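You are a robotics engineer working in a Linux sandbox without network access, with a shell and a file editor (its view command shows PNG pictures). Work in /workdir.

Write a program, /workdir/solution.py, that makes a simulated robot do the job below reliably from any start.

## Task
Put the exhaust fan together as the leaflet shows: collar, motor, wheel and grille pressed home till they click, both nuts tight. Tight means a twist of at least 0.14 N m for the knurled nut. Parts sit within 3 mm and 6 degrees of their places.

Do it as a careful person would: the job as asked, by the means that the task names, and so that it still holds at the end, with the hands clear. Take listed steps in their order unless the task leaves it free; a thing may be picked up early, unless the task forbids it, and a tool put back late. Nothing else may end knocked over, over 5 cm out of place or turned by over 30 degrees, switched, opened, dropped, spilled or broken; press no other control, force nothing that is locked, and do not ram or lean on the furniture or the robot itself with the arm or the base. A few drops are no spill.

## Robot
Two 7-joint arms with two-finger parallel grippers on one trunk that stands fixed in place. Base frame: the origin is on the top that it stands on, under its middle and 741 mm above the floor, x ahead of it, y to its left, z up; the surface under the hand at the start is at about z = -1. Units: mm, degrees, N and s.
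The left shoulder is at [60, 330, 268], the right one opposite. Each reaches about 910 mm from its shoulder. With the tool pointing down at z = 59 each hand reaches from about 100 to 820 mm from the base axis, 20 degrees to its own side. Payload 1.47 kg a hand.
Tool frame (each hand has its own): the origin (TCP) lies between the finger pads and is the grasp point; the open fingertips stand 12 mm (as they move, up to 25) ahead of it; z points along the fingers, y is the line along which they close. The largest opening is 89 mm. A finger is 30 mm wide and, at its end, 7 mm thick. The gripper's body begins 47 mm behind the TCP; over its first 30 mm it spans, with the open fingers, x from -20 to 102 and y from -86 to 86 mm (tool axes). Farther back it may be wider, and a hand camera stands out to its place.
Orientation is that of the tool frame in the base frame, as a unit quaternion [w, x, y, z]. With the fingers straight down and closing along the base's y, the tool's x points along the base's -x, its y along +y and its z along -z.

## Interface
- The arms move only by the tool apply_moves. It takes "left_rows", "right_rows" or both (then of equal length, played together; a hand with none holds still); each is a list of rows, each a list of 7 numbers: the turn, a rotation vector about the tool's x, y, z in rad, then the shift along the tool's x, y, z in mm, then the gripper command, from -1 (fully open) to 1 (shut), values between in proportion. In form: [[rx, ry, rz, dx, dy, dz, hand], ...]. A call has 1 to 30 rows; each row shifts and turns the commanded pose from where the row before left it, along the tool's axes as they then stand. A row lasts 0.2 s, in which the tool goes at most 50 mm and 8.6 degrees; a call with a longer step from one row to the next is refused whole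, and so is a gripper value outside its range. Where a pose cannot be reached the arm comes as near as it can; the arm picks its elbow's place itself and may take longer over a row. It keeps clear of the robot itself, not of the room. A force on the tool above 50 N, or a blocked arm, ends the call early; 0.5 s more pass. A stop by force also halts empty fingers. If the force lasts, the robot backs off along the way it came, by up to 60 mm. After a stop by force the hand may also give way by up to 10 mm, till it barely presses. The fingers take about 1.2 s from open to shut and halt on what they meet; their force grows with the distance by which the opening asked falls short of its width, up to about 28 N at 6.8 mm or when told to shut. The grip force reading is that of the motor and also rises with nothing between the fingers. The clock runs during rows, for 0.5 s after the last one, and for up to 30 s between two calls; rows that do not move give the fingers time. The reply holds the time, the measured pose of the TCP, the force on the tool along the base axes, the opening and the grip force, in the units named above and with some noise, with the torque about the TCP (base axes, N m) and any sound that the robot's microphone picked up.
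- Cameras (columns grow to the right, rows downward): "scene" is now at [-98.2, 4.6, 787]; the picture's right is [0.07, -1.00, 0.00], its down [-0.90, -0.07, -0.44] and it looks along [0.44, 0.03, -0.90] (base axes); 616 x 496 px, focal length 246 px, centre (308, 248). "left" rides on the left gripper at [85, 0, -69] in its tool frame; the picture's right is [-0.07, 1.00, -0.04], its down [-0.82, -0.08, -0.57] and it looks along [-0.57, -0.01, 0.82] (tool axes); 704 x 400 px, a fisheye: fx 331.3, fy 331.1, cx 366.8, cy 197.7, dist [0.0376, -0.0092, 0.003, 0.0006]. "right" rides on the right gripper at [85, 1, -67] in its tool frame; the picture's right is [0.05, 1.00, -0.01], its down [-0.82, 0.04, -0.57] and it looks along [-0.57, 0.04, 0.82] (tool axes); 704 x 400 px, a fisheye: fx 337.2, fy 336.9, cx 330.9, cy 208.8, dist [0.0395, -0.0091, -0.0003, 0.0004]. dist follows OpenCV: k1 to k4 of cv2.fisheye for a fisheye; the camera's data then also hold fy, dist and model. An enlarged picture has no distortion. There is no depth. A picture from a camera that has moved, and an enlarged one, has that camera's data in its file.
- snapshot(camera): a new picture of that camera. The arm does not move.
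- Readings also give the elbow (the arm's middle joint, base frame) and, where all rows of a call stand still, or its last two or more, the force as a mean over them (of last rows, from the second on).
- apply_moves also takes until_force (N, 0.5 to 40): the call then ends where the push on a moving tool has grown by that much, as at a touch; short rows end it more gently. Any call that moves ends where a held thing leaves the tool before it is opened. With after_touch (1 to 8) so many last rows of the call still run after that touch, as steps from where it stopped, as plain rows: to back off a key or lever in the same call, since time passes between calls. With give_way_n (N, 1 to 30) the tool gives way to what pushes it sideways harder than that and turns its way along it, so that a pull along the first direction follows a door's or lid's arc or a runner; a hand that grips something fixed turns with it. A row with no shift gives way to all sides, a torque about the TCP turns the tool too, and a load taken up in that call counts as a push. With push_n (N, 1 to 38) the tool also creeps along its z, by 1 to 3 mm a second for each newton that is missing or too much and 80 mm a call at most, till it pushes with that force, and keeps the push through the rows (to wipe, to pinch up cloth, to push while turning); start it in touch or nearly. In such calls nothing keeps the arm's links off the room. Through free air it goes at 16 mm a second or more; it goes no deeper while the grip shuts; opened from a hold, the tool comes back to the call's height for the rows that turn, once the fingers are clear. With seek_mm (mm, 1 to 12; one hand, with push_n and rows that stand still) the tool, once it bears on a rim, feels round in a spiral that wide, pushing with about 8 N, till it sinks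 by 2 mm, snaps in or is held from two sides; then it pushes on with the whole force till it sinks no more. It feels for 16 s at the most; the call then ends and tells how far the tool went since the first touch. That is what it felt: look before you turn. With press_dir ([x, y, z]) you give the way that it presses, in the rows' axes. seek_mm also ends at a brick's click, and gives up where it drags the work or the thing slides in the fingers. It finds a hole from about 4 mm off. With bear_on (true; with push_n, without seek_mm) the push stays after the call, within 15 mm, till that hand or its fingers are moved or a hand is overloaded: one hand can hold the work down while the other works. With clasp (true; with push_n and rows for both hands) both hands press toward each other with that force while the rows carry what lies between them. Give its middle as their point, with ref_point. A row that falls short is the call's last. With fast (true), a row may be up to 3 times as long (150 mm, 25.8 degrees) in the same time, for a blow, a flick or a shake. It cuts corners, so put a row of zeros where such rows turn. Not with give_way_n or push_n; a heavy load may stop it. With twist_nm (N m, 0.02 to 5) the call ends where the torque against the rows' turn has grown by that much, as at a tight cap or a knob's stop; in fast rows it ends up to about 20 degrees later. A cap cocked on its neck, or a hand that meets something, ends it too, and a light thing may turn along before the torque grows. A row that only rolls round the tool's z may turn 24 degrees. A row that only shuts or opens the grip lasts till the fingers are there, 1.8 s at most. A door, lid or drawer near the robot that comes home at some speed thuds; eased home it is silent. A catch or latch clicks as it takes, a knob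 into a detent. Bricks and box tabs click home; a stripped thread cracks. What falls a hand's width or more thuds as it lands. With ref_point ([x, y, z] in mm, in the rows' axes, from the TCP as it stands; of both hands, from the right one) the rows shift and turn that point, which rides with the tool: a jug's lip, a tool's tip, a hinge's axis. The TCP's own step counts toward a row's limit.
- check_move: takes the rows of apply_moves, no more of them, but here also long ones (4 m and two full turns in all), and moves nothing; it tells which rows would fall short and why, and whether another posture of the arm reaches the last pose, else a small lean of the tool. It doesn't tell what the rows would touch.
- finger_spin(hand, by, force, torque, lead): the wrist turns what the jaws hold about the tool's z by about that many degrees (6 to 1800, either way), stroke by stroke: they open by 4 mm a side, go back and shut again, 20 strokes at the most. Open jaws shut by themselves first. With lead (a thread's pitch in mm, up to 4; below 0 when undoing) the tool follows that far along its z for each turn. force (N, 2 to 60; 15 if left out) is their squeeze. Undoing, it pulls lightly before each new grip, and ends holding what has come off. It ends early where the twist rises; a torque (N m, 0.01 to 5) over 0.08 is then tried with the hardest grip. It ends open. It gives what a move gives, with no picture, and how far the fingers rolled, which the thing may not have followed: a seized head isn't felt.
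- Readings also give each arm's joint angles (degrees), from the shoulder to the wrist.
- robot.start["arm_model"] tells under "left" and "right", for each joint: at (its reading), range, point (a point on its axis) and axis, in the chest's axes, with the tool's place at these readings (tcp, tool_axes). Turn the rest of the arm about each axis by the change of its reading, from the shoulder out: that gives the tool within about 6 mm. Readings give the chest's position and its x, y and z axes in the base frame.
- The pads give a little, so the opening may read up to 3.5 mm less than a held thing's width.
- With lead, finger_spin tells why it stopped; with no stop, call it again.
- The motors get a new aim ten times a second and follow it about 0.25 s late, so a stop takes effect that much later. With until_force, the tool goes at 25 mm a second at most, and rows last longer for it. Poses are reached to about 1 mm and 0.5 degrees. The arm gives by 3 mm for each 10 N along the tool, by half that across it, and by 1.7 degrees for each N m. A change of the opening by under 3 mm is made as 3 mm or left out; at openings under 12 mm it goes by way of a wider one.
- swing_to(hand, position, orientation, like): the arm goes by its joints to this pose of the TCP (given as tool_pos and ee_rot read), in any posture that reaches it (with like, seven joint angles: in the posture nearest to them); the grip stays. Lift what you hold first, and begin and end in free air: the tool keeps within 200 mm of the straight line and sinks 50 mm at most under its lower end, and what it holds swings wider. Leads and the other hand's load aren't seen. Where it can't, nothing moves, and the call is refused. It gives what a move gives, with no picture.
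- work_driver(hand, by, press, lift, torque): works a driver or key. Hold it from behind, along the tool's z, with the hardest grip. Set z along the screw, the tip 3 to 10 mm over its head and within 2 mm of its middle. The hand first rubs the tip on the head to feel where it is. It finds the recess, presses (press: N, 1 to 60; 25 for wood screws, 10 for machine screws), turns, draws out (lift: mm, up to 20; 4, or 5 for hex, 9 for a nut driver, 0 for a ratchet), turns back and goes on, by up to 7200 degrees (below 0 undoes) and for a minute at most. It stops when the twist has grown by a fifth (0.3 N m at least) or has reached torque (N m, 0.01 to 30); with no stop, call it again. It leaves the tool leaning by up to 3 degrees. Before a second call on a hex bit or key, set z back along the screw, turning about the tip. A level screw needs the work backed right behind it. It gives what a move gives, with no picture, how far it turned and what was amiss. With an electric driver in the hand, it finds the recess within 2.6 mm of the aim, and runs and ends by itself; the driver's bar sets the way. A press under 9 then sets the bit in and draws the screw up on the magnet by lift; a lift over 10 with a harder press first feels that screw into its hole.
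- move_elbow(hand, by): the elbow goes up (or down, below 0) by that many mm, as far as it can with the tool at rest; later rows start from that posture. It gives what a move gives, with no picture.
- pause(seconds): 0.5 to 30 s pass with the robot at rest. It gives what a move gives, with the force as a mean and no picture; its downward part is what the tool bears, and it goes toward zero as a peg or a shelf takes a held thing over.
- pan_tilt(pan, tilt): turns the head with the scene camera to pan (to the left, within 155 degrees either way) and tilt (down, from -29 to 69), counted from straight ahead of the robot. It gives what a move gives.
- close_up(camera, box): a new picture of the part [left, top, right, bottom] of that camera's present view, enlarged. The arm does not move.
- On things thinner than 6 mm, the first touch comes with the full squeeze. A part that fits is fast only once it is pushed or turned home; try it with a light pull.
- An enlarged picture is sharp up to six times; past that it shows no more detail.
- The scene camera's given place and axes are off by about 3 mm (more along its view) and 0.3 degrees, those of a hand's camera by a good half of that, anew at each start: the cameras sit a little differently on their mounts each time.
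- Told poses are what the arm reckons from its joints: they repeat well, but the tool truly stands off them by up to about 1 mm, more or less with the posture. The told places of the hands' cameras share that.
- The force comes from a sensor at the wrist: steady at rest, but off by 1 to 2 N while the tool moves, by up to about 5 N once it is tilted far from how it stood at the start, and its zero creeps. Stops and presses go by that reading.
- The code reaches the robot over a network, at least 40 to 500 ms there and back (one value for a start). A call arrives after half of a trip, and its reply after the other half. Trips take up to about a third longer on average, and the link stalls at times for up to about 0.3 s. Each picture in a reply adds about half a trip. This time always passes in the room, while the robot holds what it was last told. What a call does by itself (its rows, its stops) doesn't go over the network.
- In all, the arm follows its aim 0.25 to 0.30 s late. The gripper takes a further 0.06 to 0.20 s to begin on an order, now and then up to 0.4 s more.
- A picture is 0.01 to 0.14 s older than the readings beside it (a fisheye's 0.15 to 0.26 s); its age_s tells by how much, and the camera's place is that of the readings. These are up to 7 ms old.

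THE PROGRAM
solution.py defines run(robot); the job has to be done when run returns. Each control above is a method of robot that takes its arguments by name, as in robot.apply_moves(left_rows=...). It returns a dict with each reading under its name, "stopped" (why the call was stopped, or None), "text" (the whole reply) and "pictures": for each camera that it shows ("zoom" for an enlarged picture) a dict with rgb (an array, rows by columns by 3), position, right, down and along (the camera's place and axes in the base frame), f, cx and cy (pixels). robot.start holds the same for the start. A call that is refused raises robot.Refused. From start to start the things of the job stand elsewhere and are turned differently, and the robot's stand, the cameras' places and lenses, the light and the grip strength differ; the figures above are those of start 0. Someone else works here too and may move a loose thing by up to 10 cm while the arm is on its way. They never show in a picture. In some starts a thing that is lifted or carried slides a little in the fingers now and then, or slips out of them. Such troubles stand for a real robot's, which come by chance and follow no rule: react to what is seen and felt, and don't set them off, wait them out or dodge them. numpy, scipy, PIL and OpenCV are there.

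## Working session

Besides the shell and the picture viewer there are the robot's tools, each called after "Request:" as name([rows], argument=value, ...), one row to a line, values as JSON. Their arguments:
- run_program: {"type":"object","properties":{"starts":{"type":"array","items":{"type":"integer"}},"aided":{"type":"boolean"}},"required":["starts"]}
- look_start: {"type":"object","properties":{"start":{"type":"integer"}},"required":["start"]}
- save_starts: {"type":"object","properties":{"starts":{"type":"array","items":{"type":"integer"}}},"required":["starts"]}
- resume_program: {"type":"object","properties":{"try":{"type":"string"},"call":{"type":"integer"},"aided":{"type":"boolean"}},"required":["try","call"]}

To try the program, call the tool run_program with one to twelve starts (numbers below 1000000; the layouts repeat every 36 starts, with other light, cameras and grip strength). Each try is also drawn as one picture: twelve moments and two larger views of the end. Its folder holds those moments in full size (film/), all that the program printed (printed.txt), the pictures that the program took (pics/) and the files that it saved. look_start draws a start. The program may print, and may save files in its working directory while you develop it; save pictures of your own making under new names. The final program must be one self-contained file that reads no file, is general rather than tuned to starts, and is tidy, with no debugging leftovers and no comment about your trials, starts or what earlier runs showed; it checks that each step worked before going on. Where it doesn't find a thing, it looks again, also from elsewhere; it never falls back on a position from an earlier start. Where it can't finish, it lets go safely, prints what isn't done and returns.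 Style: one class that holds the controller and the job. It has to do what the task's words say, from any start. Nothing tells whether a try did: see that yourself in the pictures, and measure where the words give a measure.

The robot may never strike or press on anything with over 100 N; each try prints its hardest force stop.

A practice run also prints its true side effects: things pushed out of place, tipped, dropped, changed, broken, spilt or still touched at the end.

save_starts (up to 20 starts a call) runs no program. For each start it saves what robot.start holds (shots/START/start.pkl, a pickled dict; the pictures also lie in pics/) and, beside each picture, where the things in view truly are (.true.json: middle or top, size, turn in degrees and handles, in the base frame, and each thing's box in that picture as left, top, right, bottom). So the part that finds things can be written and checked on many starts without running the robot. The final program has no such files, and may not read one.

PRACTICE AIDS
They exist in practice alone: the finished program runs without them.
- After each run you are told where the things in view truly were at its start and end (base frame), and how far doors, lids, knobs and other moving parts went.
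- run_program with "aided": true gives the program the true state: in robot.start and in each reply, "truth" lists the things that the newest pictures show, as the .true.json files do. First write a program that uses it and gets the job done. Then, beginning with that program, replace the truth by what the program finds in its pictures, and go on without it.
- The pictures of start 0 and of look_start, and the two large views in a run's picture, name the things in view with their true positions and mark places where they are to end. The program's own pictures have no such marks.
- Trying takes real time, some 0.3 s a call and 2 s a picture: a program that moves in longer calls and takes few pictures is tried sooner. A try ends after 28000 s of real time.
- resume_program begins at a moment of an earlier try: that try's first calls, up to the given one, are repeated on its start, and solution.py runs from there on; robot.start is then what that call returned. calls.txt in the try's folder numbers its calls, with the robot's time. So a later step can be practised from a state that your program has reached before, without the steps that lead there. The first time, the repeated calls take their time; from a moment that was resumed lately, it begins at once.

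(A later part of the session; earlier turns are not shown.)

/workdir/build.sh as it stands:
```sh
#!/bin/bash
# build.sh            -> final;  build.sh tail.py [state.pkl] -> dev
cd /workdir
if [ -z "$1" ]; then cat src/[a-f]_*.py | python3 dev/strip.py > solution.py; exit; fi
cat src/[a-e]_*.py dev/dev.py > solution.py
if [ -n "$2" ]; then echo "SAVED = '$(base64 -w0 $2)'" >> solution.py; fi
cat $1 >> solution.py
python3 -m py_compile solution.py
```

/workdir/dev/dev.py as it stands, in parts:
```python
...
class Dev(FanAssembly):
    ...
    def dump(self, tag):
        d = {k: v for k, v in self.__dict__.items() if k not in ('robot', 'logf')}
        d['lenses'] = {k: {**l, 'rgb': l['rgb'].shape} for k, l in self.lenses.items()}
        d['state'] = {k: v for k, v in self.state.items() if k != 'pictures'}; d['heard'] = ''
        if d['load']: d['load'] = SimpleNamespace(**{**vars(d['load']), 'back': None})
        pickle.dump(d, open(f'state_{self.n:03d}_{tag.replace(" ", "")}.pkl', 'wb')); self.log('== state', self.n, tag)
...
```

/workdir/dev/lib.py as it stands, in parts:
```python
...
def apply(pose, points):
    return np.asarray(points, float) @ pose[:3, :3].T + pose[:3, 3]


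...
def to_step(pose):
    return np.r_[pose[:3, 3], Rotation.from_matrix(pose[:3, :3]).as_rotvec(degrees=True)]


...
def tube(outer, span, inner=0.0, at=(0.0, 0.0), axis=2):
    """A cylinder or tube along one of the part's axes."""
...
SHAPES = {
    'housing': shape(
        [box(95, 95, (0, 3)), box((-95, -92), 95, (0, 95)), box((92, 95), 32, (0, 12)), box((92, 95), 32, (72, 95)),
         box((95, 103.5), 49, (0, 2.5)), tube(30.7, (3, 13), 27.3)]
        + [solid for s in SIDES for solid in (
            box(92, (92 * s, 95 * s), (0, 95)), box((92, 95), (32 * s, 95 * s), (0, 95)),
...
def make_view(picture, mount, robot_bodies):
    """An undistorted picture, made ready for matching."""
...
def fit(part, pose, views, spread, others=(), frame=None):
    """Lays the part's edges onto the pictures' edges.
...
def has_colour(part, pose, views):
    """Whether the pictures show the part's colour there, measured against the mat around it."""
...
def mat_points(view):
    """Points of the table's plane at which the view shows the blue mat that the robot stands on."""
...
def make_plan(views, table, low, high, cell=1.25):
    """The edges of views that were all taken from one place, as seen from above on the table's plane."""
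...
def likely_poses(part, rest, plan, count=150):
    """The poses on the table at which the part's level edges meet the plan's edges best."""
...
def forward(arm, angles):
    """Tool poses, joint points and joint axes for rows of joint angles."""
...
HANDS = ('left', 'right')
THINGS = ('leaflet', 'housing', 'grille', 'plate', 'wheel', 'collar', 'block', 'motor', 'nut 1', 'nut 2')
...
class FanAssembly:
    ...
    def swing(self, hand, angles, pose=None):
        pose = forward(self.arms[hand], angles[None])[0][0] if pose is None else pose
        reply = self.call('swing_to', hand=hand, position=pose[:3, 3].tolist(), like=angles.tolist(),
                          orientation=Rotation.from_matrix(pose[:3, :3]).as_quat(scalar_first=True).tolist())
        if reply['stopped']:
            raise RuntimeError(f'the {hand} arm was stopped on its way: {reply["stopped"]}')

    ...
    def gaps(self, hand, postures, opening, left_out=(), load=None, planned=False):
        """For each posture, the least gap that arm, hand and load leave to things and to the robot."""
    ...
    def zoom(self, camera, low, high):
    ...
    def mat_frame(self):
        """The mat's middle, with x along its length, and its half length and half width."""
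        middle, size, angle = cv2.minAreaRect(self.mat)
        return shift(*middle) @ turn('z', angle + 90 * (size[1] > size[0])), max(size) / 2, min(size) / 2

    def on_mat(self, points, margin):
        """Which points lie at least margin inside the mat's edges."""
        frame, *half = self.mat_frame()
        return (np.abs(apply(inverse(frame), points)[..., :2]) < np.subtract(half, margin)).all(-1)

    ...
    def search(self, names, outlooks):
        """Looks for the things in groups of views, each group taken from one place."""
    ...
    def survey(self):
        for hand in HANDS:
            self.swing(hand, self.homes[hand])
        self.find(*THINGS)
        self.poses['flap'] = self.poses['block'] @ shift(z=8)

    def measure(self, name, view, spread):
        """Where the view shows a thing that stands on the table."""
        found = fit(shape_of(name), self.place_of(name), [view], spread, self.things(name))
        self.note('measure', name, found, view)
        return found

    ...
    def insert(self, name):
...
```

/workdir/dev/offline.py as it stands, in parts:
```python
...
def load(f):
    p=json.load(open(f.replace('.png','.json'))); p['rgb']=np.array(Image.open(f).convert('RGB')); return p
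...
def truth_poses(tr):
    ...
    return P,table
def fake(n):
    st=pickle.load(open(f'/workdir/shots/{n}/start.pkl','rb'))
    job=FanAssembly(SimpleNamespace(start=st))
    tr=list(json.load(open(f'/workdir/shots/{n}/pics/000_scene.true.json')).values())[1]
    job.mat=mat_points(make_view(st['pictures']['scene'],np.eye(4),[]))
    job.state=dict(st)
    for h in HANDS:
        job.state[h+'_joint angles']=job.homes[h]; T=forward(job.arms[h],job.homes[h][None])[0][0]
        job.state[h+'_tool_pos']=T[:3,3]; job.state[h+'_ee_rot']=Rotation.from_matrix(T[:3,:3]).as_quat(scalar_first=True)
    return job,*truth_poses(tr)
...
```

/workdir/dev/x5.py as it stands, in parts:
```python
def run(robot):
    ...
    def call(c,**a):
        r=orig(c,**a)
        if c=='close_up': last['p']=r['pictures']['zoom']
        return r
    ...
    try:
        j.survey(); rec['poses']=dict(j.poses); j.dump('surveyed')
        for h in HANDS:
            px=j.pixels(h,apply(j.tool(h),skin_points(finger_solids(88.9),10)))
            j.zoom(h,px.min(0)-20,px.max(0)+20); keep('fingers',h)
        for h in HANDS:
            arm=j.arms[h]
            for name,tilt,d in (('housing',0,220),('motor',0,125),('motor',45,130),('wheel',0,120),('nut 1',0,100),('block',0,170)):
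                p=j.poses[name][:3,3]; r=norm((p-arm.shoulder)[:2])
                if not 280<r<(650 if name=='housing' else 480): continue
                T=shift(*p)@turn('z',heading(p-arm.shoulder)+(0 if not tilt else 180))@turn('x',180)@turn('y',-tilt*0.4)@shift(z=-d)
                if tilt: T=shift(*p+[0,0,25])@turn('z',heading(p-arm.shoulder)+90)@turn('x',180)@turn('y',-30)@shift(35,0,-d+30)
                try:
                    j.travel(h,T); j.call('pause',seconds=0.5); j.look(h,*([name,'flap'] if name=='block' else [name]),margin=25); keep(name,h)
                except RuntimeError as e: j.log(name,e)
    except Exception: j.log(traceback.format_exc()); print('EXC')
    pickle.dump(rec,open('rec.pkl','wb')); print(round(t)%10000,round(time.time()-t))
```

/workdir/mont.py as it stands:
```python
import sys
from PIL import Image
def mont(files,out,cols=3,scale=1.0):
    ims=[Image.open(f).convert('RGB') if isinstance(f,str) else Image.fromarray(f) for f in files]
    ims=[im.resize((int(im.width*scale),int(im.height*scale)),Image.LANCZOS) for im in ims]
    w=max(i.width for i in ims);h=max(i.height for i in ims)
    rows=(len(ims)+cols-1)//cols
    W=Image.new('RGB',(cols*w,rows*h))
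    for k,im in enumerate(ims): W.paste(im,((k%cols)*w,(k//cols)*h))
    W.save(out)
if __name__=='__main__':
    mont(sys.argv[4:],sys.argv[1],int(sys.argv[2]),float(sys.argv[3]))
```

Request:
run_program(starts=[1,2,5,8,9,10,11,13], aided=true)

```text
start 1: the program ran to its end; ended at 11 s after 13 calls; force stops 0; side effects: none; picture: runs/020_start1/film.png
truly, at the start (base frame, mm): fan housing middle [244.0, -39.0, 46.0], turned -122.0 degrees; damper flap middle [330.0, -383.0, 45.0], turned -68.0 degrees; inlet plate middle [484.0, -287.0, 4.0], turned -159.0 degrees; duct collar middle [289.0, -268.0, 27.0], turned 89.0 degrees; fan motor middle [478.0, 202.0, 21.0], turned 138.0 degrees; blower wheel middle [198.0, 283.0, 16.0], turned -95.0 degrees; knurled nut middle [79.0, -77.0, 1.0], turned -87.0 degrees; knurled nut middle [107.0, -228.0, 1.0], turned -110.0 degrees; fan grille middle [481.0, 425.0, 21.0], turned 81.0 degrees; slotted block middle [330.0, -384.0, 11.0], turned -68.0 degrees; leaflet middle [667.0, 47.0, 125.0], turned -81.0 degrees
truly, at the end (base frame, mm): fan housing middle [244.0, -39.0, 46.0], turned -122.0 degrees; damper flap middle [330.0, -383.0, 45.0], turned -68.0 degrees; inlet plate middle [484.0, -287.0, 4.0], turned -159.0 degrees; duct collar middle [289.0, -268.0, 27.0], turned 89.0 degrees; fan motor middle [478.0, 202.0, 21.0], turned 138.0 degrees; blower wheel middle [198.0, 283.0, 16.0], turned -95.0 degrees; knurled nut middle [79.0, -77.0, 1.0], turned -87.0 degrees; knurled nut middle [107.0, -228.0, 1.0], turned -110.0 degrees; fan grille middle [481.0, 425.0, 21.0], turned 81.0 degrees
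EXC
7785 158

start 2: the program ran to its end; ended at 13 s after 13 calls; force stops 0; side effects: none; picture: runs/020_start2/film.png
truly, at the start (base frame, mm): fan housing middle [237.0, 80.0, 47.0], turned -93.0 degrees; damper flap middle [252.0, -325.0, 46.0], turned -115.0 degrees; inlet plate middle [397.0, -397.0, 5.0], turned 167.0 degrees; duct collar middle [366.0, -149.0, 28.0], turned -97.0 degrees; fan motor middle [118.0, 237.0, 22.0], turned -177.0 degrees; blower wheel middle [208.0, 370.0, 17.0], turned 9.0 degrees; knurled nut middle [173.0, -140.0, 2.0], turned 47.0 degrees; knurled nut middle [34.0, 105.0, 2.0], turned -13.0 degrees; fan grille middle [405.0, 329.0, 22.0], turned -81.0 degrees; leaflet middle [606.0, -18.0, 126.0], turned -89.0 degrees; slotted block middle [252.0, -326.0, 12.0], turned -115.0 degrees
truly, at the end (base frame, mm): fan housing middle [237.0, 80.0, 47.0], turned -93.0 degrees; damper flap middle [252.0, -325.0, 46.0], turned -115.0 degrees; inlet plate middle [397.0, -397.0, 5.0], turned 167.0 degrees; duct collar middle [366.0, -149.0, 28.0], turned -97.0 degrees; fan motor middle [118.0, 237.0, 22.0], turned -177.0 degrees; blower wheel middle [208.0, 370.0, 17.0], turned 9.0 degrees; knurled nut middle [173.0, -140.0, 2.0], turned 47.0 degrees; knurled nut middle [34.0, 105.0, 2.0], turned -13.0 degrees; fan grille middle [405.0, 329.0, 22.0], turned -81.0 degrees
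EXC
7808 153

start 5: the program ran to its end; ended at 12 s after 13 calls; force stops 0; side effects: none; picture: runs/020_start5/film.png
truly, at the start (base frame, mm): fan housing middle [364.0, 34.0, 52.0], turned 178.0 degrees; damper flap middle [235.0, -312.0, 51.0], turned -88.0 degrees; inlet plate middle [427.0, -253.0, 10.0], turned -90.0 degrees; duct collar middle [320.0, 482.0, 33.0], turned 72.0 degrees; fan motor middle [241.0, 225.0, 27.0], turned -109.0 degrees; blower wheel middle [204.0, -105.0, 22.0], turned 126.0 degrees; knurled nut middle [145.0, -246.0, 7.0], turned 14.0 degrees; knurled nut middle [159.0, 17.0, 7.0], turned 24.0 degrees; fan grille middle [458.0, 253.0, 27.0], turned -108.0 degrees; leaflet middle [652.0, -15.0, 132.0], turned -93.0 degrees; slotted block middle [235.0, -313.0, 17.0], turned -88.0 degrees
truly, at the end (base frame, mm): fan housing middle [364.0, 34.0, 52.0], turned 178.0 degrees; damper flap middle [235.0, -312.0, 51.0], turned -88.0 degrees; inlet plate middle [427.0, -253.0, 10.0], turned -90.0 degrees; duct collar middle [320.0, 482.0, 33.0], turned 72.0 degrees; fan motor middle [241.0, 225.0, 27.0], turned -109.0 degrees; blower wheel middle [204.0, -105.0, 22.0], turned 126.0 degrees; knurled nut middle [145.0, -246.0, 7.0], turned 14.0 degrees; knurled nut middle [159.0, 17.0, 7.0], turned 24.0 degrees; fan grille middle [458.0, 253.0, 27.0], turned -108.0 degrees
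EXC
7807 155

start 8: the program ran to its end; ended at 14 s after 13 calls; force stops 0; side effects: none; picture: runs/020_start8/film.png
truly, at the start (base frame, mm): fan housing middle [346.0, 180.0, 44.0], turned -98.0 degrees; damper flap middle [163.0, -163.0, 42.0], turned -88.0 degrees; inlet plate middle [454.0, -140.0, 2.0], turned 64.0 degrees; duct collar middle [158.0, -25.0, 24.0], turned -147.0 degrees; fan motor middle [246.0, 341.0, 18.0], turned -76.0 degrees; blower wheel middle [164.0, 616.0, 13.0], turned -139.0 degrees; knurled nut middle [205.0, 127.0, -1.0], turned 95.0 degrees; knurled nut middle [157.0, 193.0, -1.0], turned -119.0 degrees; fan grille middle [430.0, 452.0, 18.0], turned 178.0 degrees; leaflet middle [668.0, 183.0, 123.0], turned -94.0 degrees
truly, at the end (base frame, mm): fan housing middle [346.0, 180.0, 44.0], turned -98.0 degrees; damper flap middle [163.0, -163.0, 42.0], turned -88.0 degrees; inlet plate middle [454.0, -140.0, 2.0], turned 64.0 degrees; duct collar middle [158.0, -25.0, 24.0], turned -147.0 degrees; fan motor middle [246.0, 341.0, 18.0], turned -76.0 degrees; blower wheel middle [164.0, 616.0, 13.0], turned -139.0 degrees; knurled nut middle [205.0, 127.0, -1.0], turned 95.0 degrees; knurled nut middle [157.0, 193.0, -1.0], turned -119.0 degrees; fan grille middle [430.0, 452.0, 18.0], turned 178.0 degrees
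EXC
7784 166

start 9: the program ran to its end; ended at 16 s after 13 calls; force stops 0; side effects: none; picture: runs/020_start9/film.png
truly, at the start (base frame, mm): fan housing middle [373.0, -155.0, 46.0], turned 97.0 degrees; damper flap middle [193.0, -461.0, 44.0], turned -100.0 degrees; inlet plate middle [445.0, -374.0, 4.0], turned -76.0 degrees; duct collar middle [256.0, 228.0, 26.0], turned 21.0 degrees; fan motor middle [178.0, 86.0, 20.0], turned -125.0 degrees; blower wheel middle [170.0, -191.0, 15.0], turned 58.0 degrees; knurled nut middle [257.0, -372.0, 1.0], turned -161.0 degrees; knurled nut middle [111.0, 43.0, 1.0], turned -85.0 degrees; fan grille middle [534.0, 211.0, 20.0], turned 80.0 degrees; leaflet middle [643.0, -141.0, 125.0], turned -87.0 degrees; slotted block middle [192.0, -462.0, 10.0], turned -100.0 degrees
truly, at the end (base frame, mm): fan housing middle [373.0, -155.0, 46.0], turned 97.0 degrees; damper flap middle [193.0, -461.0, 44.0], turned -100.0 degrees; inlet plate middle [445.0, -374.0, 4.0], turned -76.0 degrees; duct collar middle [256.0, 228.0, 26.0], turned 21.0 degrees; fan motor middle [178.0, 86.0, 20.0], turned -125.0 degrees; blower wheel middle [170.0, -191.0, 15.0], turned 58.0 degrees; knurled nut middle [257.0, -372.0, 1.0], turned -161.0 degrees; knurled nut middle [111.0, 43.0, 1.0], turned -85.0 degrees; fan grille middle [534.0, 211.0, 20.0], turned 80.0 degrees
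EXC
7808 154

start 10: the program ran to its end; ended at 12 s after 13 calls; force stops 0; side effects: none; picture: runs/020_start10/film.png
truly, at the start (base frame, mm): fan housing middle [180.0, 54.0, 49.0], turned 91.0 degrees; damper flap middle [309.0, -299.0, 47.0], turned -119.0 degrees; inlet plate middle [489.0, -353.0, 7.0], turned 174.0 degrees; duct collar middle [94.0, -195.0, 29.0], turned 95.0 degrees; fan motor middle [420.0, 137.0, 23.0], turned -165.0 degrees; blower wheel middle [268.0, 304.0, 18.0], turned -81.0 degrees; knurled nut middle [319.0, -158.0, 4.0], turned 65.0 degrees; knurled nut middle [224.0, -179.0, 4.0], turned 58.0 degrees; fan grille middle [476.0, 306.0, 23.0], turned -2.0 degrees; slotted block middle [309.0, -300.0, 13.0], turned -119.0 degrees; leaflet middle [685.0, 2.0, 128.0], turned -96.0 degrees
truly, at the end (base frame, mm): fan housing middle [180.0, 54.0, 49.0], turned 91.0 degrees; damper flap middle [309.0, -299.0, 47.0], turned -119.0 degrees; inlet plate middle [489.0, -353.0, 7.0], turned 174.0 degrees; duct collar middle [94.0, -195.0, 29.0], turned 95.0 degrees; fan motor middle [420.0, 137.0, 23.0], turned -165.0 degrees; blower wheel middle [268.0, 304.0, 18.0], turned -81.0 degrees; knurled nut middle [319.0, -158.0, 4.0], turned 65.0 degrees; knurled nut middle [224.0, -179.0, 4.0], turned 58.0 degrees; fan grille middle [476.0, 306.0, 23.0], turned -2.0 degrees
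EXC
7809 154

start 11: the program ran to its end; ended at 12 s after 13 calls; force stops 0; side effects: none; picture: runs/020_start11/film.png
truly, at the start (base frame, mm): fan housing middle [263.0, 16.0, 49.0], turned 119.0 degrees; damper flap middle [268.0, -437.0, 47.0], turned -108.0 degrees; inlet plate middle [365.0, -249.0, 7.0], turned 80.0 degrees; duct collar middle [145.0, -196.0, 29.0], turned 65.0 degrees; fan motor middle [125.0, 220.0, 23.0], turned 138.0 degrees; blower wheel middle [215.0, 426.0, 18.0], turned 26.0 degrees; knurled nut middle [173.0, -304.0, 4.0], turned -17.0 degrees; knurled nut middle [410.0, -90.0, 4.0], turned 28.0 degrees; fan grille middle [503.0, 367.0, 23.0], turned 47.0 degrees; leaflet middle [653.0, -40.0, 128.0], turned -87.0 degrees
truly, at the end (base frame, mm): fan housing middle [263.0, 16.0, 49.0], turned 119.0 degrees; damper flap middle [268.0, -437.0, 47.0], turned -108.0 degrees; inlet plate middle [365.0, -249.0, 7.0], turned 80.0 degrees; duct collar middle [145.0, -196.0, 29.0], turned 65.0 degrees; fan motor middle [125.0, 220.0, 23.0], turned 138.0 degrees; blower wheel middle [215.0, 426.0, 18.0], turned 26.0 degrees; knurled nut middle [173.0, -304.0, 4.0], turned -17.0 degrees; knurled nut middle [410.0, -90.0, 4.0], turned 28.0 degrees; fan grille middle [503.0, 367.0, 23.0], turned 47.0 degrees
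EXC
7784 148

start 13: the program ran to its end; ended at 16 s after 13 calls; force stops 0; side effects: none; picture: runs/020_start13/film.png
truly, at the start (base frame, mm): fan housing middle [326.0, -26.0, 52.0], turned 94.0 degrees; damper flap middle [165.0, -431.0, 51.0], turned -97.0 degrees; inlet plate middle [456.0, -315.0, 10.0], turned -176.0 degrees; duct collar middle [250.0, -314.0, 33.0], turned 8.0 degrees; fan motor middle [141.0, 155.0, 27.0], turned 132.0 degrees; blower wheel middle [218.0, 324.0, 22.0], turned 7.0 degrees; knurled nut middle [179.0, 17.0, 7.0], turned -40.0 degrees; knurled nut middle [137.0, -4.0, 7.0], turned 111.0 degrees; fan grille middle [458.0, 352.0, 27.0], turned -31.0 degrees; leaflet middle [678.0, -43.0, 131.0], turned -87.0 degrees
truly, at the end (base frame, mm): fan housing middle [326.0, -26.0, 52.0], turned 94.0 degrees; damper flap middle [165.0, -431.0, 51.0], turned -97.0 degrees; inlet plate middle [456.0, -315.0, 10.0], turned -176.0 degrees; duct collar middle [250.0, -314.0, 33.0], turned 8.0 degrees; fan motor middle [141.0, 155.0, 27.0], turned 132.0 degrees; blower wheel middle [218.0, 324.0, 22.0], turned 7.0 degrees; knurled nut middle [179.0, 17.0, 7.0], turned -40.0 degrees; knurled nut middle [137.0, -4.0, 7.0], turned 111.0 degrees; fan grille middle [458.0, 352.0, 27.0], turned -31.0 degrees
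EXC
7785 147
```

```bash
cd /workdir && tail -22 runs/020_start1/log.txt | cut -c1-200; nproc
```

```text
2 7.2 swing r [379.2,-446.4,559.8] q[-17,-9,-2,68,0,121,1] dq3 w88.8/0.2  
   search leaflet 0.31/1.00 [435.93 -28.02  -2.02] d  
   search housing 0.83/1.00 [251.7  -40.66  -5.4 ] d  
   search grille 0.98/0.99 [481.46 423.85  -6.9 ] d  
   search plate 0.86/0.98 [ 482.73 -288.28   -7.87] d  
   search wheel 0.84/1.00 [198.15 280.96  -7.21] d  
   search collar 0.77/1.00 [ 295.62 -324.64   -6.83] d  
   search block 0.69/1.00 [ 329.4  -385.45   -7.1 ] d  
   search motor 0.79/1.00 [478.19 202.65  -1.19] d  
   search nut 1 0.91/1.00 [ 113.1  -233.33   -5.45] d  
   search nut 2 0.90/1.00 [ 85.19 -83.    -6.21] d  
Traceback (most recent call last):
  File "solution.py", line 1406, in run
    j.survey(); rec['poses']=dict(j.poses); j.dump('surveyed')
    ~~~~~~~~^^
  File "solution.py", line 1108, in survey
    self.find(*THINGS)
    ~~~~~~~~~^^^^^^^^^
  File "solution.py", line 1103, in find
    raise RuntimeError(f'not found: {", ".join(missing)}')
RuntimeError: not found: leaflet

2
```

```bash
cd /workdir && ls runs/020_start1/pics | head -30; grep -h "leaflet" runs/020_*/log.txt; cat dev/t_survey.py; python3 mont.py v/a.png 2 1 $(ls runs/020_start1/pics/*scene.png | tail -1) $(ls runs/020_start2/pics/*scene.png | tail -1)
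```

```text
000_left.json
000_left.png
000_right.json
000_right.png
000_scene.json
000_scene.png
006_scene.json
006_scene.png
007_zoom.json
007_zoom.png
008_zoom.json
008_zoom.png
009_zoom.json
009_zoom.png
010_zoom.json
010_zoom.png
011_zoom.json
011_zoom.png
012_zoom.json
012_zoom.png
013_zoom.json
013_zoom.png
014_zoom.json
014_zoom.png
   search leaflet 0.31/1.00 [435.93 -28.02  -2.02] d  
RuntimeError: not found: leaflet
   search leaflet 0.81/0.74 [590.48  13.05   6.28] d  
   search leaflet 0.78/0.63 [563.8  -44.91   0.73] d  
   search leaflet 0.80/0.61 [580.28 -41.26   1.  ] d  
   search leaflet 0.40/0.79 [328.47 219.96  -4.77] d  
RuntimeError: not found: leaflet
   search leaflet 0.77/0.62 [564.8  -13.77   7.88] d  
   search leaflet 0.76/0.69 [571.24 192.47  -0.23] d  
   search leaflet 0.81/0.65 [ 543.97 -146.35    2.44] d  
import sys,json,glob,pickle,time
sys.path.insert(0,'/workdir')
exec(''.join(open(f).read() for f in sorted(glob.glob('/workdir/src/[a-d]_*.py'))))
from PIL import Image
from mont import mont
np.set_printoptions(precision=2,suppress=True,linewidth=200)
def load(f):
    p=json.load(open(f.replace('.png','.json'))); p['rgb']=np.array(Image.open(f).convert('RGB')); return p
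TN={'housing':'fan housing','collar':'duct collar','flap':'damper flap','block':'damper flap','motor':'fan motor','wheel':'blower wheel','plate':'inlet plate','nut':'knurled nut','grille':'fan grille','leaflet':'leaflet'}
def draw(view,items,k=1):
    im=cv2.resize(view.rgb,None,fx=k,fy=k,interpolation=cv2.INTER_CUBIC)
    for part,pose in items:
        pts,_,_=seen_edges(part,pose,view,[])
        for u,v in (project(view,apply(pose,pts))+.5)*k-.5: 
            im[int(round(v)),int(round(u))]=(0,255,0)
    return im
if __name__=='__main__':
  for n in sys.argv[1:]:
    fs=sorted(glob.glob(f'/workdir/runs/008_start{n}/pics/*zoom.png'))
    tr=list(json.load(open(f'/workdir/shots/{n}/pics/000_scene.true.json')).values())[1]
    t=time.time(); views=[make_view(load(f),np.eye(4),[]) for f in fs]; print('views',time.time()-t,[round(v.faint,2) for v in views])
    for vs in (views[:6],views[6:7],views[7:8]):
        t=time.time(); plan=make_plan(vs,-5,(-150,-720),(1000,720)); print('plan',time.time()-t)
        for name,part in SHAPES.items():
            if name=='flap': continue
            rest=part.rests[1 if name in('collar','leaflet') else 0]
            t=time.time(); c=likely_poses(part,rest,plan,5); t1=time.time()-t
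            out=[]
            for p in c:
                col=has_colour(part,p,vs)
                f=fit(part,p,vs,[4,4,3,.01,.01,4 if part.repeat else .01])
                mid=apply(f.pose,part.middle)
                e=min(norm(mid[:2]-x['centre'][:2]) for x in tr if x['name']==TN[name]) if any(x['name']==TN[name] for x in tr) else -1
                out.append(f"{'*' if e<25 else ' '}{e:4.0f} {'C' if col else '-'} {f.score:.2f}/{f.seen:.2f}")
            print(f'{name:8s} {t1:.2f} {time.time()-t-t1:.2f}',' |'.join(out))
```

View /workdir/v/a.png

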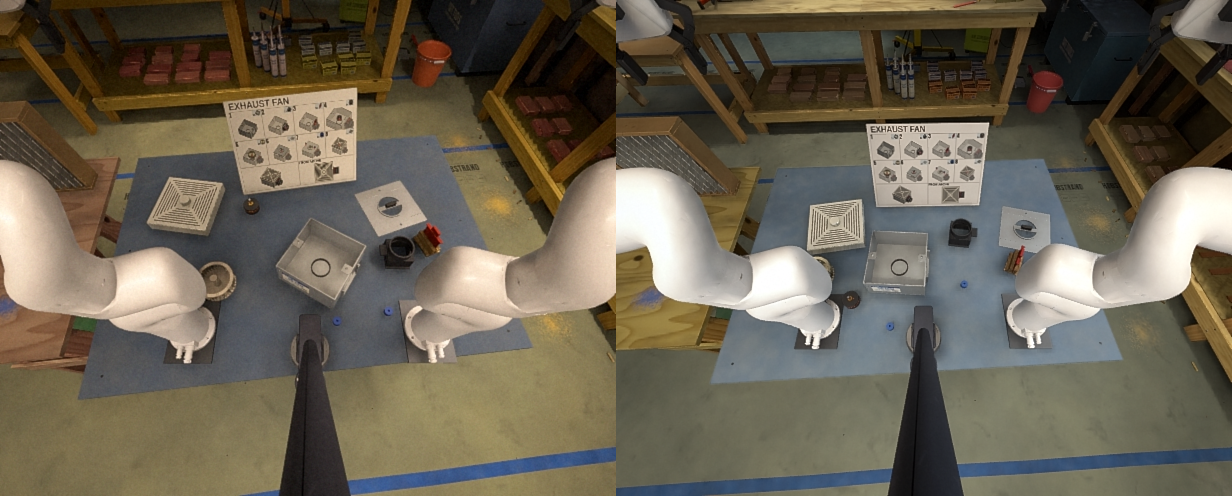

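```bash
cd /workdir && for n in 2 5 8 9 10 11 13; do tail -1 runs/020_start$n/log.txt; done; grep -h search runs/020_start2/log.txt; tail -12 runs/020_start5/log.txt
cat > dev/t4.py <<'E'
from dev.offline import *
import cProfile,pstats
n=int(sys.argv[1])
j,P,table=fake(n)
fs=sorted(glob.glob(f'runs/020_start{n}/pics/*zoom.png')); sc=load(sorted(glob.glob(f'runs/020_start{n}/pics/*scene.png'))[-1])
j.mat=cv2.convexHull(mat_points(make_view(sc,np.eye(4),[])))[:,0]; print(j.mat_frame())
views=[make_view(load(f),np.eye(4),[]) for f in fs]
part=SHAPES['leaflet']; print(j.on_mat(apply(P['leaflet'],part.middle),0),has_colour(part,P['leaflet'],views[:6]))
plan=make_plan(views[:6],-5,(-150,-720),(1000,720))
for p in likely_poses(part,part.rests[1],plan,8): print(to_step(p)[:3],j.on_mat(apply(p,part.middle),0),has_colour(part,p,views[:6]),fit(part,p,views[:6],(4,4,3,.05,.05,4)).score)
cProfile.run('j.search(THINGS,[views[:6],views[6:7],views[7:8]])','v/prof'); pstats.Stats('v/prof').sort_stats('tottime').print_stats(12)
E
python3 -m dev.t4 1 | cut -c1-160
```

```text
   search leaflet 0.40/0.79 [328.47 219.96  -4.77] d  
   search housing 0.86/1.00 [243.03  86.75  -6.04] d  
   search grille 0.96/1.00 [405.82 328.06  -8.23] d  
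   search plate 0.88/1.00 [ 399.33 -397.62   -4.75] d  
   search wheel 0.86/1.00 [208.21 368.7   -8.77] d  
   search collar 0.82/1.00 [378.65 -96.54  -4.98] d  
   search block 0.74/1.00 [ 259.02 -323.76   -6.63] d  
   search motor 0.84/0.92 [119.56 236.86  -4.23] d  
   search nut 1 0.90/1.00 [ 178.87 -137.54   -4.95] d  
   search nut 2 0.85/1.00 [ 39.78 106.64  -5.29] d  
   search motor 0.82/1.00 [245.69 225.16   0.2 ] d  
   search nut 1 0.93/1.00 [ 153.02 -252.37   -4.34] d  
   search nut 2 0.93/1.00 [166.94  12.99  -4.53] d  
Traceback (most recent call last):
  File "solution.py", line 1406, in run
    j.survey(); rec['poses']=dict(j.poses); j.dump('surveyed')
                                            ~~~~~~^^^^^^^^^^^^
  File "solution.py", line 1362, in dump
    pickle.dump(d, open(f'state_{self.n:03d}_{tag.replace(" ", "")}.pkl', 'wb')); self.log('== state', self.n, tag)
    ~~~~~~~~~~~^^^^^^^^^^^^^^^^^^^^^^^^^^^^^^^^^^^^^^^^^^^^^^^^^^^^^^^^^^^^^^^^^
AttributeError: Can't get local object 'run.<locals>.call'

(array([[ -0.11,  -0.99,   0.  , 371.92],
       [  0.99,  -0.11,   0.  ,  23.36],
       [  0.  ,   0.  ,   1.  ,   0.  ],
       [  0.  ,   0.  ,   0.  ,   1.  ]]), 602.2138061523438, 420.4582824707031)
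True True
[485.96 362.87  -3.  ] True True 0.2628231577359442
[433.07 -24.24  -3.  ] True True 0.29965776707094577
[429.96 369.87  -3.  ] True True 0.2745640315829912
[387.96 376.87  -3.  ] True True 0.2552489548209353
[429.21 438.19  -3.  ] True False 0.14379243559134267
[415.21 347.19  -3.  ] True False 0.13993229291109135
[422.21 396.19  -3.  ] True False 0.2778329523699781
[408.21 305.19  -3.  ] True False 0.14063853236685397
Mon Jan  4 02:00:27 2027    v/prof

         2084586 function calls in 35.432 seconds

   Ordered by: internal time
   List reduced from 246 to 12 due to restriction <12>

   ncalls  tottime  percall  cumtime  percall filename:lineno(function)
     3738   24.145    0.006   24.145    0.006 {matchTemplate}
   181107    1.831    0.000    1.831    0.000 {method 'reduce' of 'numpy.ufunc' objects}
     1300    1.500    0.001    1.500    0.001 {blur}
     4154    1.100    0.000    1.100    0.000 {remap}
      101    0.727    0.007    7.542    0.075 /workdir/dev/lib.py:457(fit)
     3348    0.550    0.000    1.868    0.001 /workdir/dev/lib.py:115(hidden)
       30    0.508    0.017   25.540    0.851 /workdir/dev/lib.py:584(likely_poses)
    47899    0.436    0.000    0.446    0.000 /workdir/dev/lib.py:42(apply)
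    13691    0.431    0.000    0.784    0.000 /workdir/dev/lib.py:397(project)
     1037    0.384    0.000    0.995    0.001 /workdir/dev/lib.py:443(edge_offsets)
     1711    0.378    0.000    0.378    0.000 {built-in method numpy._core._multiarray_umath.c_einsum}
       38    0.278    0.007    0.278    0.007 {GaussianBlur}
```

```bash
cd /workdir
python3 - <<'E'
s=open('dev/x5.py').read()
src=open('dev/offline.py').read()
tp=src[src.index('TN='):src.index('def fake')]
s=tp+s.replace("j.survey(); rec['poses']=dict(j.poses); j.dump('surveyed')","""j.mat=mat_points(make_view(robot.start['pictures']['scene'],np.eye(4),[]))
        for h in HANDS: j.swing(h,j.homes[h])
        tr=j.call('snapshot',camera='scene')['truth']; tr=tr['things'] if isinstance(tr,dict) else tr; rec['truth']=tr
        j.poses,j.table=truth_poses(tr); rec['poses']=dict(j.poses)""").replace("                p=j.poses[name][:3,3]","                if name not in j.poses: continue\n                p=j.poses[name][:3,3]")
open('dev/x5.py','w').write(s)
E
./build.sh dev/x5.py
```

```text
(no output)
```

Request:
run_program(starts=[1,9,10,20], aided=true)

```text
start 1: the program ran to its end; ended at 37 s after 26 calls; force stops 0; side effects: none; picture: runs/021_start1/film.png
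truly, at the start (base frame, mm): fan housing middle [244.0, -39.0, 46.0], turned -122.0 degrees; damper flap middle [330.0, -383.0, 45.0], turned -68.0 degrees; inlet plate middle [484.0, -287.0, 4.0], turned -159.0 degrees; duct collar middle [289.0, -268.0, 27.0], turned 89.0 degrees; fan motor middle [478.0, 202.0, 21.0], turned 138.0 degrees; blower wheel middle [198.0, 283.0, 16.0], turned -95.0 degrees; knurled nut middle [79.0, -77.0, 1.0], turned -87.0 degrees; knurled nut middle [107.0, -228.0, 1.0], turned -110.0 degrees; fan grille middle [481.0, 425.0, 21.0], turned 81.0 degrees; slotted block middle [330.0, -384.0, 11.0], turned -68.0 degrees; leaflet middle [667.0, 47.0, 125.0], turned -81.0 degrees
truly, at the end (base frame, mm): fan housing middle [235.0, -42.0, 46.0], turned -123.0 degrees; damper flap middle [330.0, -383.0, 45.0], turned -68.0 degrees; inlet plate middle [484.0, -287.0, 4.0], turned -159.0 degrees; duct collar middle [289.0, -268.0, 27.0], turned 89.0 degrees; fan motor middle [478.0, 202.0, 21.0], turned 138.0 degrees; blower wheel middle [198.0, 283.0, 16.0], turned -95.0 degrees; knurled nut middle [79.0, -77.0, 1.0], turned -87.0 degrees; knurled nut middle [107.0, -228.0, 1.0], turned -110.0 degrees; fan grille middle [481.0, 425.0, 21.0], turned 81.0 degrees; slotted block middle [330.0, -384.0, 11.0], turned -68.0 degrees; leaflet middle [667.0, 47.0, 125.0], turned -81.0 degrees
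8107 38

start 9: the program ran to its end; ended at 35 s after 21 calls; force stops 0; side effects: none; picture: runs/021_start9/film.png
truly, at the start (base frame, mm): fan housing middle [373.0, -155.0, 46.0], turned 97.0 degrees; damper flap middle [193.0, -461.0, 44.0], turned -100.0 degrees; inlet plate middle [445.0, -374.0, 4.0], turned -76.0 degrees; duct collar middle [256.0, 228.0, 26.0], turned 21.0 degrees; fan motor middle [178.0, 86.0, 20.0], turned -125.0 degrees; blower wheel middle [170.0, -191.0, 15.0], turned 58.0 degrees; knurled nut middle [257.0, -372.0, 1.0], turned -161.0 degrees; knurled nut middle [111.0, 43.0, 1.0], turned -85.0 degrees; fan grille middle [534.0, 211.0, 20.0], turned 80.0 degrees; leaflet middle [643.0, -141.0, 125.0], turned -87.0 degrees; slotted block middle [192.0, -462.0, 10.0], turned -100.0 degrees
truly, at the end (base frame, mm): fan housing middle [373.0, -155.0, 46.0], turned 97.0 degrees; damper flap middle [193.0, -461.0, 44.0], turned -100.0 degrees; inlet plate middle [445.0, -374.0, 4.0], turned -76.0 degrees; duct collar middle [256.0, 228.0, 26.0], turned 21.0 degrees; fan motor middle [178.0, 86.0, 20.0], turned -125.0 degrees; blower wheel middle [170.0, -191.0, 15.0], turned 58.0 degrees; knurled nut middle [257.0, -372.0, 1.0], turned -161.0 degrees; knurled nut middle [111.0, 43.0, 1.0], turned -85.0 degrees; fan grille middle [534.0, 211.0, 20.0], turned 80.0 degrees
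8111 33

start 10: the program ran to its end; ended at 32 s after 23 calls; force stops 0; side effects: none; picture: runs/021_start10/film.png
truly, at the start (base frame, mm): fan housing middle [180.0, 54.0, 49.0], turned 91.0 degrees; damper flap middle [309.0, -299.0, 47.0], turned -119.0 degrees; inlet plate middle [489.0, -353.0, 7.0], turned 174.0 degrees; duct collar middle [94.0, -195.0, 29.0], turned 95.0 degrees; fan motor middle [420.0, 137.0, 23.0], turned -165.0 degrees; blower wheel middle [268.0, 304.0, 18.0], turned -81.0 degrees; knurled nut middle [319.0, -158.0, 4.0], turned 65.0 degrees; knurled nut middle [224.0, -179.0, 4.0], turned 58.0 degrees; fan grille middle [476.0, 306.0, 23.0], turned -2.0 degrees; slotted block middle [309.0, -300.0, 13.0], turned -119.0 degrees; leaflet middle [685.0, 2.0, 128.0], turned -96.0 degrees
truly, at the end (base frame, mm): fan housing middle [180.0, 54.0, 49.0], turned 91.0 degrees; damper flap middle [309.0, -299.0, 47.0], turned -119.0 degrees; inlet plate middle [489.0, -353.0, 7.0], turned 174.0 degrees; duct collar middle [94.0, -195.0, 29.0], turned 95.0 degrees; fan motor middle [420.0, 137.0, 23.0], turned -165.0 degrees; blower wheel middle [268.0, 304.0, 18.0], turned -81.0 degrees; knurled nut middle [319.0, -158.0, 4.0], turned 65.0 degrees; knurled nut middle [224.0, -179.0, 4.0], turned 58.0 degrees; fan grille middle [476.0, 306.0, 23.0], turned -2.0 degrees; slotted block middle [309.0, -300.0, 13.0], turned -119.0 degrees; leaflet middle [685.0, 2.0, 128.0], turned -96.0 degrees
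8111 34

start 20: the program ran to its end; ended at 34 s after 24 calls; force stops 0; side effects: none; picture: runs/021_start20/film.png
truly, at the start (base frame, mm): fan housing middle [275.0, -65.0, 52.0], turned -82.0 degrees; damper flap middle [296.0, -486.0, 50.0], turned -48.0 degrees; inlet plate middle [516.0, -458.0, 10.0], turned -113.0 degrees; duct collar middle [239.0, -312.0, 32.0], turned 87.0 degrees; fan motor middle [467.0, 88.0, 26.0], turned -31.0 degrees; blower wheel middle [162.0, 184.0, 21.0], turned 25.0 degrees; knurled nut middle [260.0, -400.0, 7.0], turned -156.0 degrees; knurled nut middle [22.0, -230.0, 7.0], turned 64.0 degrees; fan grille middle [449.0, 274.0, 26.0], turned 176.0 degrees; leaflet middle [683.0, -74.0, 131.0], turned -89.0 degrees; slotted block middle [297.0, -487.0, 16.0], turned -48.0 degrees
truly, at the end (base frame, mm): fan housing middle [275.0, -65.0, 52.0], turned -82.0 degrees; damper flap middle [296.0, -486.0, 50.0], turned -48.0 degrees; inlet plate middle [516.0, -458.0, 10.0], turned -113.0 degrees; duct collar middle [239.0, -312.0, 32.0], turned 87.0 degrees; fan motor middle [467.0, 88.0, 26.0], turned -31.0 degrees; blower wheel middle [162.0, 184.0, 21.0], turned 25.0 degrees; knurled nut middle [260.0, -400.0, 7.0], turned -156.0 degrees; knurled nut middle [22.0, -230.0, 7.0], turned 64.0 degrees; fan grille middle [449.0, 274.0, 26.0], turned 176.0 degrees; slotted block middle [297.0, -487.0, 16.0], turned -48.0 degrees
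8111 35
```

```bash
cd /workdir && cat runs/021_start1/log.txt | cut -c1-250; cat > dev/t5.py <<'E'
from dev.offline import *
def recs():
    for f in sorted(glob.glob('runs/021_*/rec.pkl')):
        r=pickle.load(open(f,'rb'))
        for v in r['views']: v['pic']['rgb']=cv2.imdecode(v['pic']['rgb'],1)
        yield f,r
if __name__=='__main__':
    ims=[];fi=[]
    for f,r in recs():
        print(f,[(v['tag'],v['hand'][0]) for v in r['views']])
        ims+=[((v['pic']['rgb']/255)**.6*255).astype(np.uint8) for v in r['views'] if v['tag']=='motor']
        fi+=[((v['pic']['rgb']/255)**.6*255).astype(np.uint8) for v in r['views'] if v['tag']=='fingers']
    mont(ims[:4]+fi[2:4],'v/a.png',3,.66)
E
python3 -m dev.t5
```

```text
1 3.6 swing l [379.4,446.5,559.6] q[-19,-9,-1,68,0,120,0] dq1 w88.8/0.0  
2 7.3 swing r [379.2,-446.7,560.0] q[-18,-8,-1,68,0,121,0] dq2 w88.8/0.2  
6 10.2 swing l [453.2,175.5,396.9] q[22,-9,0,99,0,90,0] dq0 w88.8/0.0  
7 12.6 swing l [246.4,-35.8,213.4] q[62,-10,1,130,0,60,0] dq1 w88.8/0.0  
10 16.4 swing l [478.3,201.9,117.8] q[17,3,0,133,0,44,0] dq0 w88.8/0.1  
13 19.3 swing l [501.6,278.6,86.6] q[-4,16,-1,123,33,58,46] dq1 w88.8/0.2  
16 23.4 swing l [396.4,60.2,115.1] q[34,7,-1,128,16,54,15] dq0 w88.8/0.0  
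17 24.9 swing l [199.0,-76.8,153.1] q[52,-2,19,132,1,50,-17] dq20 w88.8/0.0  
18 26.4 swing l [82.1,-79.9,99.1] q[59,0,28,140,-2,39,2] dq28 w89.2/0.5  
21 30.2 swing l [444.8,76.1,332.9] q[31,-4,3,104,-2,80,2] dq11 w88.8/0.0  
22 32.0 swing l [378.6,446.3,559.2] q[-21,-9,0,68,0,120,0] dq1 w88.8/0.0  
23 33.6 swing r [428.1,-203.3,399.8] q[19,-16,0,105,0,91,0] dq1 w88.8/0.0  
24 35.3 swing r [246.1,-34.9,213.2] q[56,-23,2,142,0,61,0] dq2 w88.8/0.1  
runs/021_start1/rec.pkl [('fingers', 'l'), ('fingers', 'r'), ('housing', 'l'), ('motor', 'l'), ('motor', 'l'), ('nut 1', 'l'), ('housing', 'r')]
runs/021_start10/rec.pkl [('fingers', 'l'), ('fingers', 'r'), ('housing', 'l'), ('motor', 'l'), ('motor', 'l'), ('housing', 'r'), ('nut 1', 'r')]
runs/021_start20/rec.pkl [('fingers', 'l'), ('fingers', 'r'), ('housing', 'l'), ('motor', 'l'), ('motor', 'l'), ('housing', 'r'), ('block', 'r')]
runs/021_start9/rec.pkl [('fingers', 'l'), ('fingers', 'r'), ('housing', 'l'), ('housing', 'r'), ('motor', 'r'), ('motor', 'r')]
```

View /workdir/v/a.png

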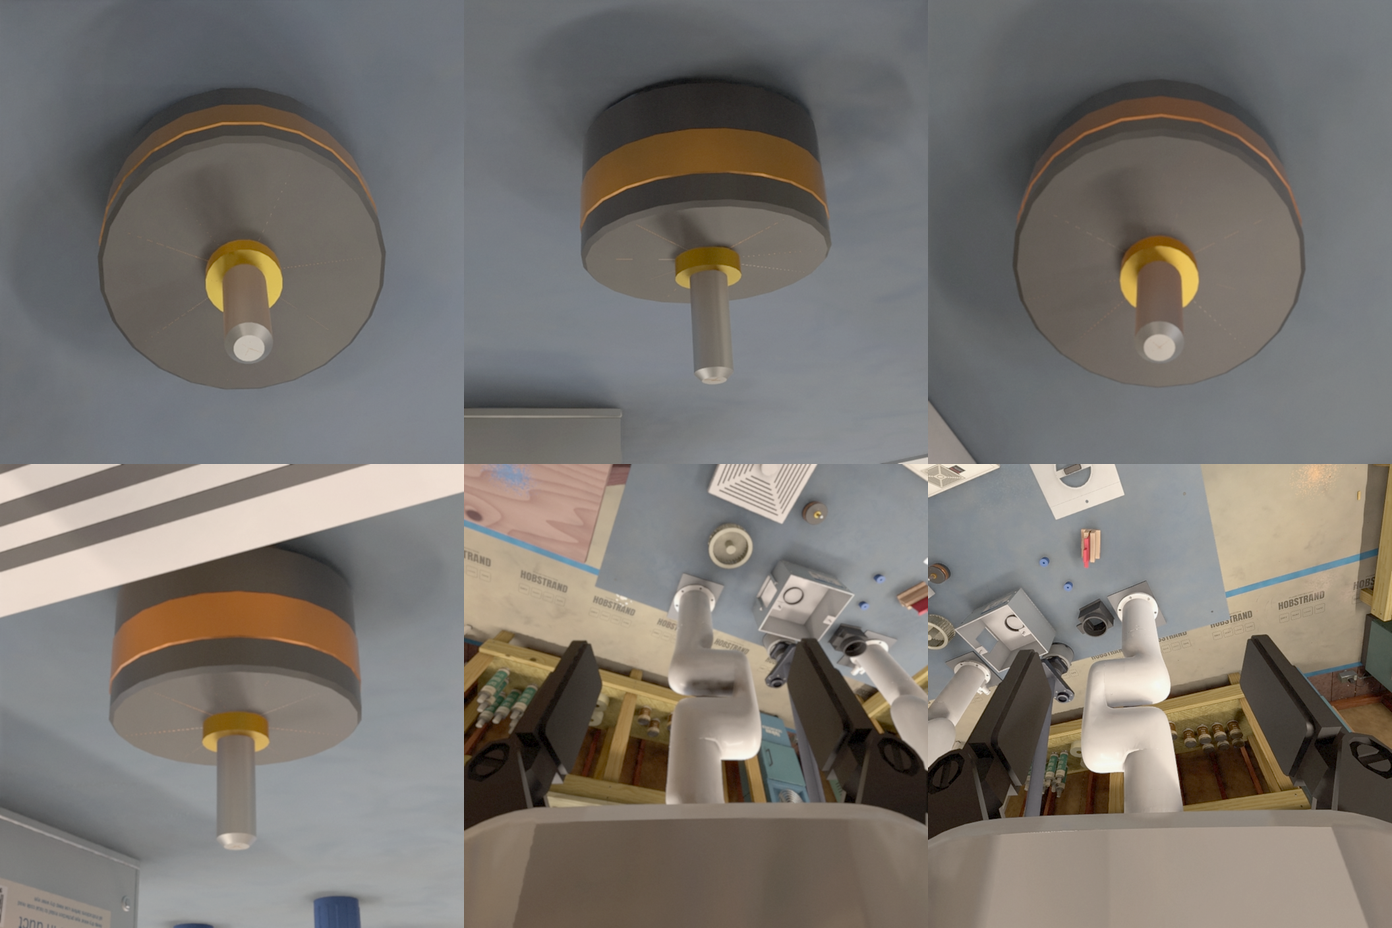

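```bash
cd /workdir && cat > dev/t2.py <<'E'
from dev.offline import *
j,P,j.table=fake(1); j.poses=P
Q=[[-4,16,-1,123,33,58,46],[34,7,-1,128,16,54,15],[52,-2,19,132,1,50,-17],[59,0,28,140,-2,39,2],[31,-4,3,104,-2,80,2]]
for a,b in zip(Q,Q[1:]):
    path=np.linspace(a,b,15); print(j.gaps('left',path,89).round())
print(forward(j.arms['left'],path)[0][:,:3,3])
E
python3 -m dev.t2; sed -n 16,24p runs/021_start1/calls.txt | cut -c1-200
cat > dev/m6.py <<'E'
import sys; sys.path.insert(0,'dev')
import measure,pickle
from measure import *
def ld(v):
    c=v['pic']; T=np.eye(4); T[:3,:3]=Rotation.from_matrix(np.array([c['right'],c['down'],c['along']]).T).as_matrix(); T[:3,3]=c['position']; rgb=cv2.imdecode(c['rgb'],1)
    return SimpleNamespace(rgb=rgb,T=T,f=c['f'],c=np.array([c['cx'],c['cy']])-0.5,img=cv2.GaussianBlur(np.sqrt(rgb.astype(np.float32)+20)*16,(0,0),1.0))
measure.load=ld
def motor(r,h,rb,b0,b1,rt,ht,ru,hu,hs,rs): return [tube(r,(0,h)),tube(rb,(b0,b1)),tube(rt,(ht,ht)),tube(ru,(ht,hu)),tube(4,(hu,hs)),tube(rs,(56,56))]
for n in (1,20,9):
    r=pickle.load(open(f'runs/021_start{n}/rec.pkl','rb'))
    run(motor,dict(r=26.1,h=27,rb=26.5,b0=13,b1=22,rt=25,ht=28,ru=7,hu=31,hs=54.5,rs=2.5),r['poses']['motor'],[v for v in r['views'] if v['tag']=='motor'],out=f'v/m{n}.png',cols=2,R0=3,sp=1,camsig=(2,2,2,.2,.2,.2),fixed=('rb',))
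E
python3 dev/m6.py;  python3 mont.py v/a.png 1 1 v/m1.png v/m20.png
```

```text
[19. 11. 18. 30. 36. 20. 22. 30. 40. 50. 60. 60. 52. 37. 27.]
[27. 22. 23. 28. 34. 30. 24. 27. 34. 43. 40. 38. 42. 51. 54.]
[54. 48. 42. 35. 29. 24. 19. 15. 12.  9.  8.  8. 10.  7.  4.]
[ 4.  5. 16. 40. 60. 60. 60. 60. 60. 60. 60. 60. 60. 60. 60.]
[[ 84.9  -81.61 102.96]
 [113.77 -87.34 117.12]
 [143.26 -90.36 131.81]
 [173.1  -90.6  147.  ]
 [203.   -88.02 162.64]
 [232.68 -82.62 178.7 ]
 [261.85 -74.42 195.13]
 [290.22 -63.46 211.88]
 [317.52 -49.84 228.9 ]
 [343.47 -33.66 246.15]
 [367.83 -15.06 263.58]
 [390.35   5.8  281.13]
 [410.81  28.71 298.76]
 [429.01  53.46 316.41]
 [444.77  79.83 334.04]]
16 23.4 s swing_to
17 24.9 s swing_to
18 26.4 s swing_to
19 27.5 s pause
20 27.7 s close_up
21 30.2 s swing_to
22 32.0 s swing_to
23 33.6 s swing_to
24 35.3 s swing_to
{'r': 26.93, 'h': 28.88, 'rb': 26.5, 'b0': 13.0, 'b1': 22.0, 'rt': 26.95, 'ht': 28.9, 'ru': 6.86, 'hu': 29.63, 'hs': 54.47, 'rs': 2.5}
pose [-0.23 -0.17 -0.4   0.19  0.29  0.  ] mount [-1.37  0.62 -1.24  0.35  0.14  0.1 ] maxview [0.05 0.12 0.11 0.01 0.01 0.01]
[(0.78, 0.11), (0.79, 0.11)]
{'r': 28.36, 'h': 23.49, 'rb': 26.5, 'b0': 13.0, 'b1': 22.0, 'rt': 26.68, 'ht': 28.55, 'ru': 7.3, 'hu': 29.51, 'hs': 54.44, 'rs': 2.56}
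pose [-0.05 -0.3  -0.41 -0.39 -0.04  0.  ] mount [-2.1   1.44 -0.17  1.02  0.23 -0.  ] maxview [0.11 0.22 0.25 0.04 0.01 0.01]
[(0.69, 0.12), (0.57, 0.14)]
{'r': 26.93, 'h': 28.91, 'rb': 26.5, 'b0': 13.0, 'b1': 22.0, 'rt': 25.94, 'ht': 29.84, 'ru': 7.0, 'hu': 29.76, 'hs': 54.45, 'rs': 2.51}
pose [-0.3   0.47 -0.1   0.13  0.05  0.  ] mount [ 1.03  1.29  0.28  0.36  0.07 -0.07] maxview [0.05 0.09 0.05 0.01 0.   0.01]
[(0.8, 0.1), (0.8, 0.13)]
```

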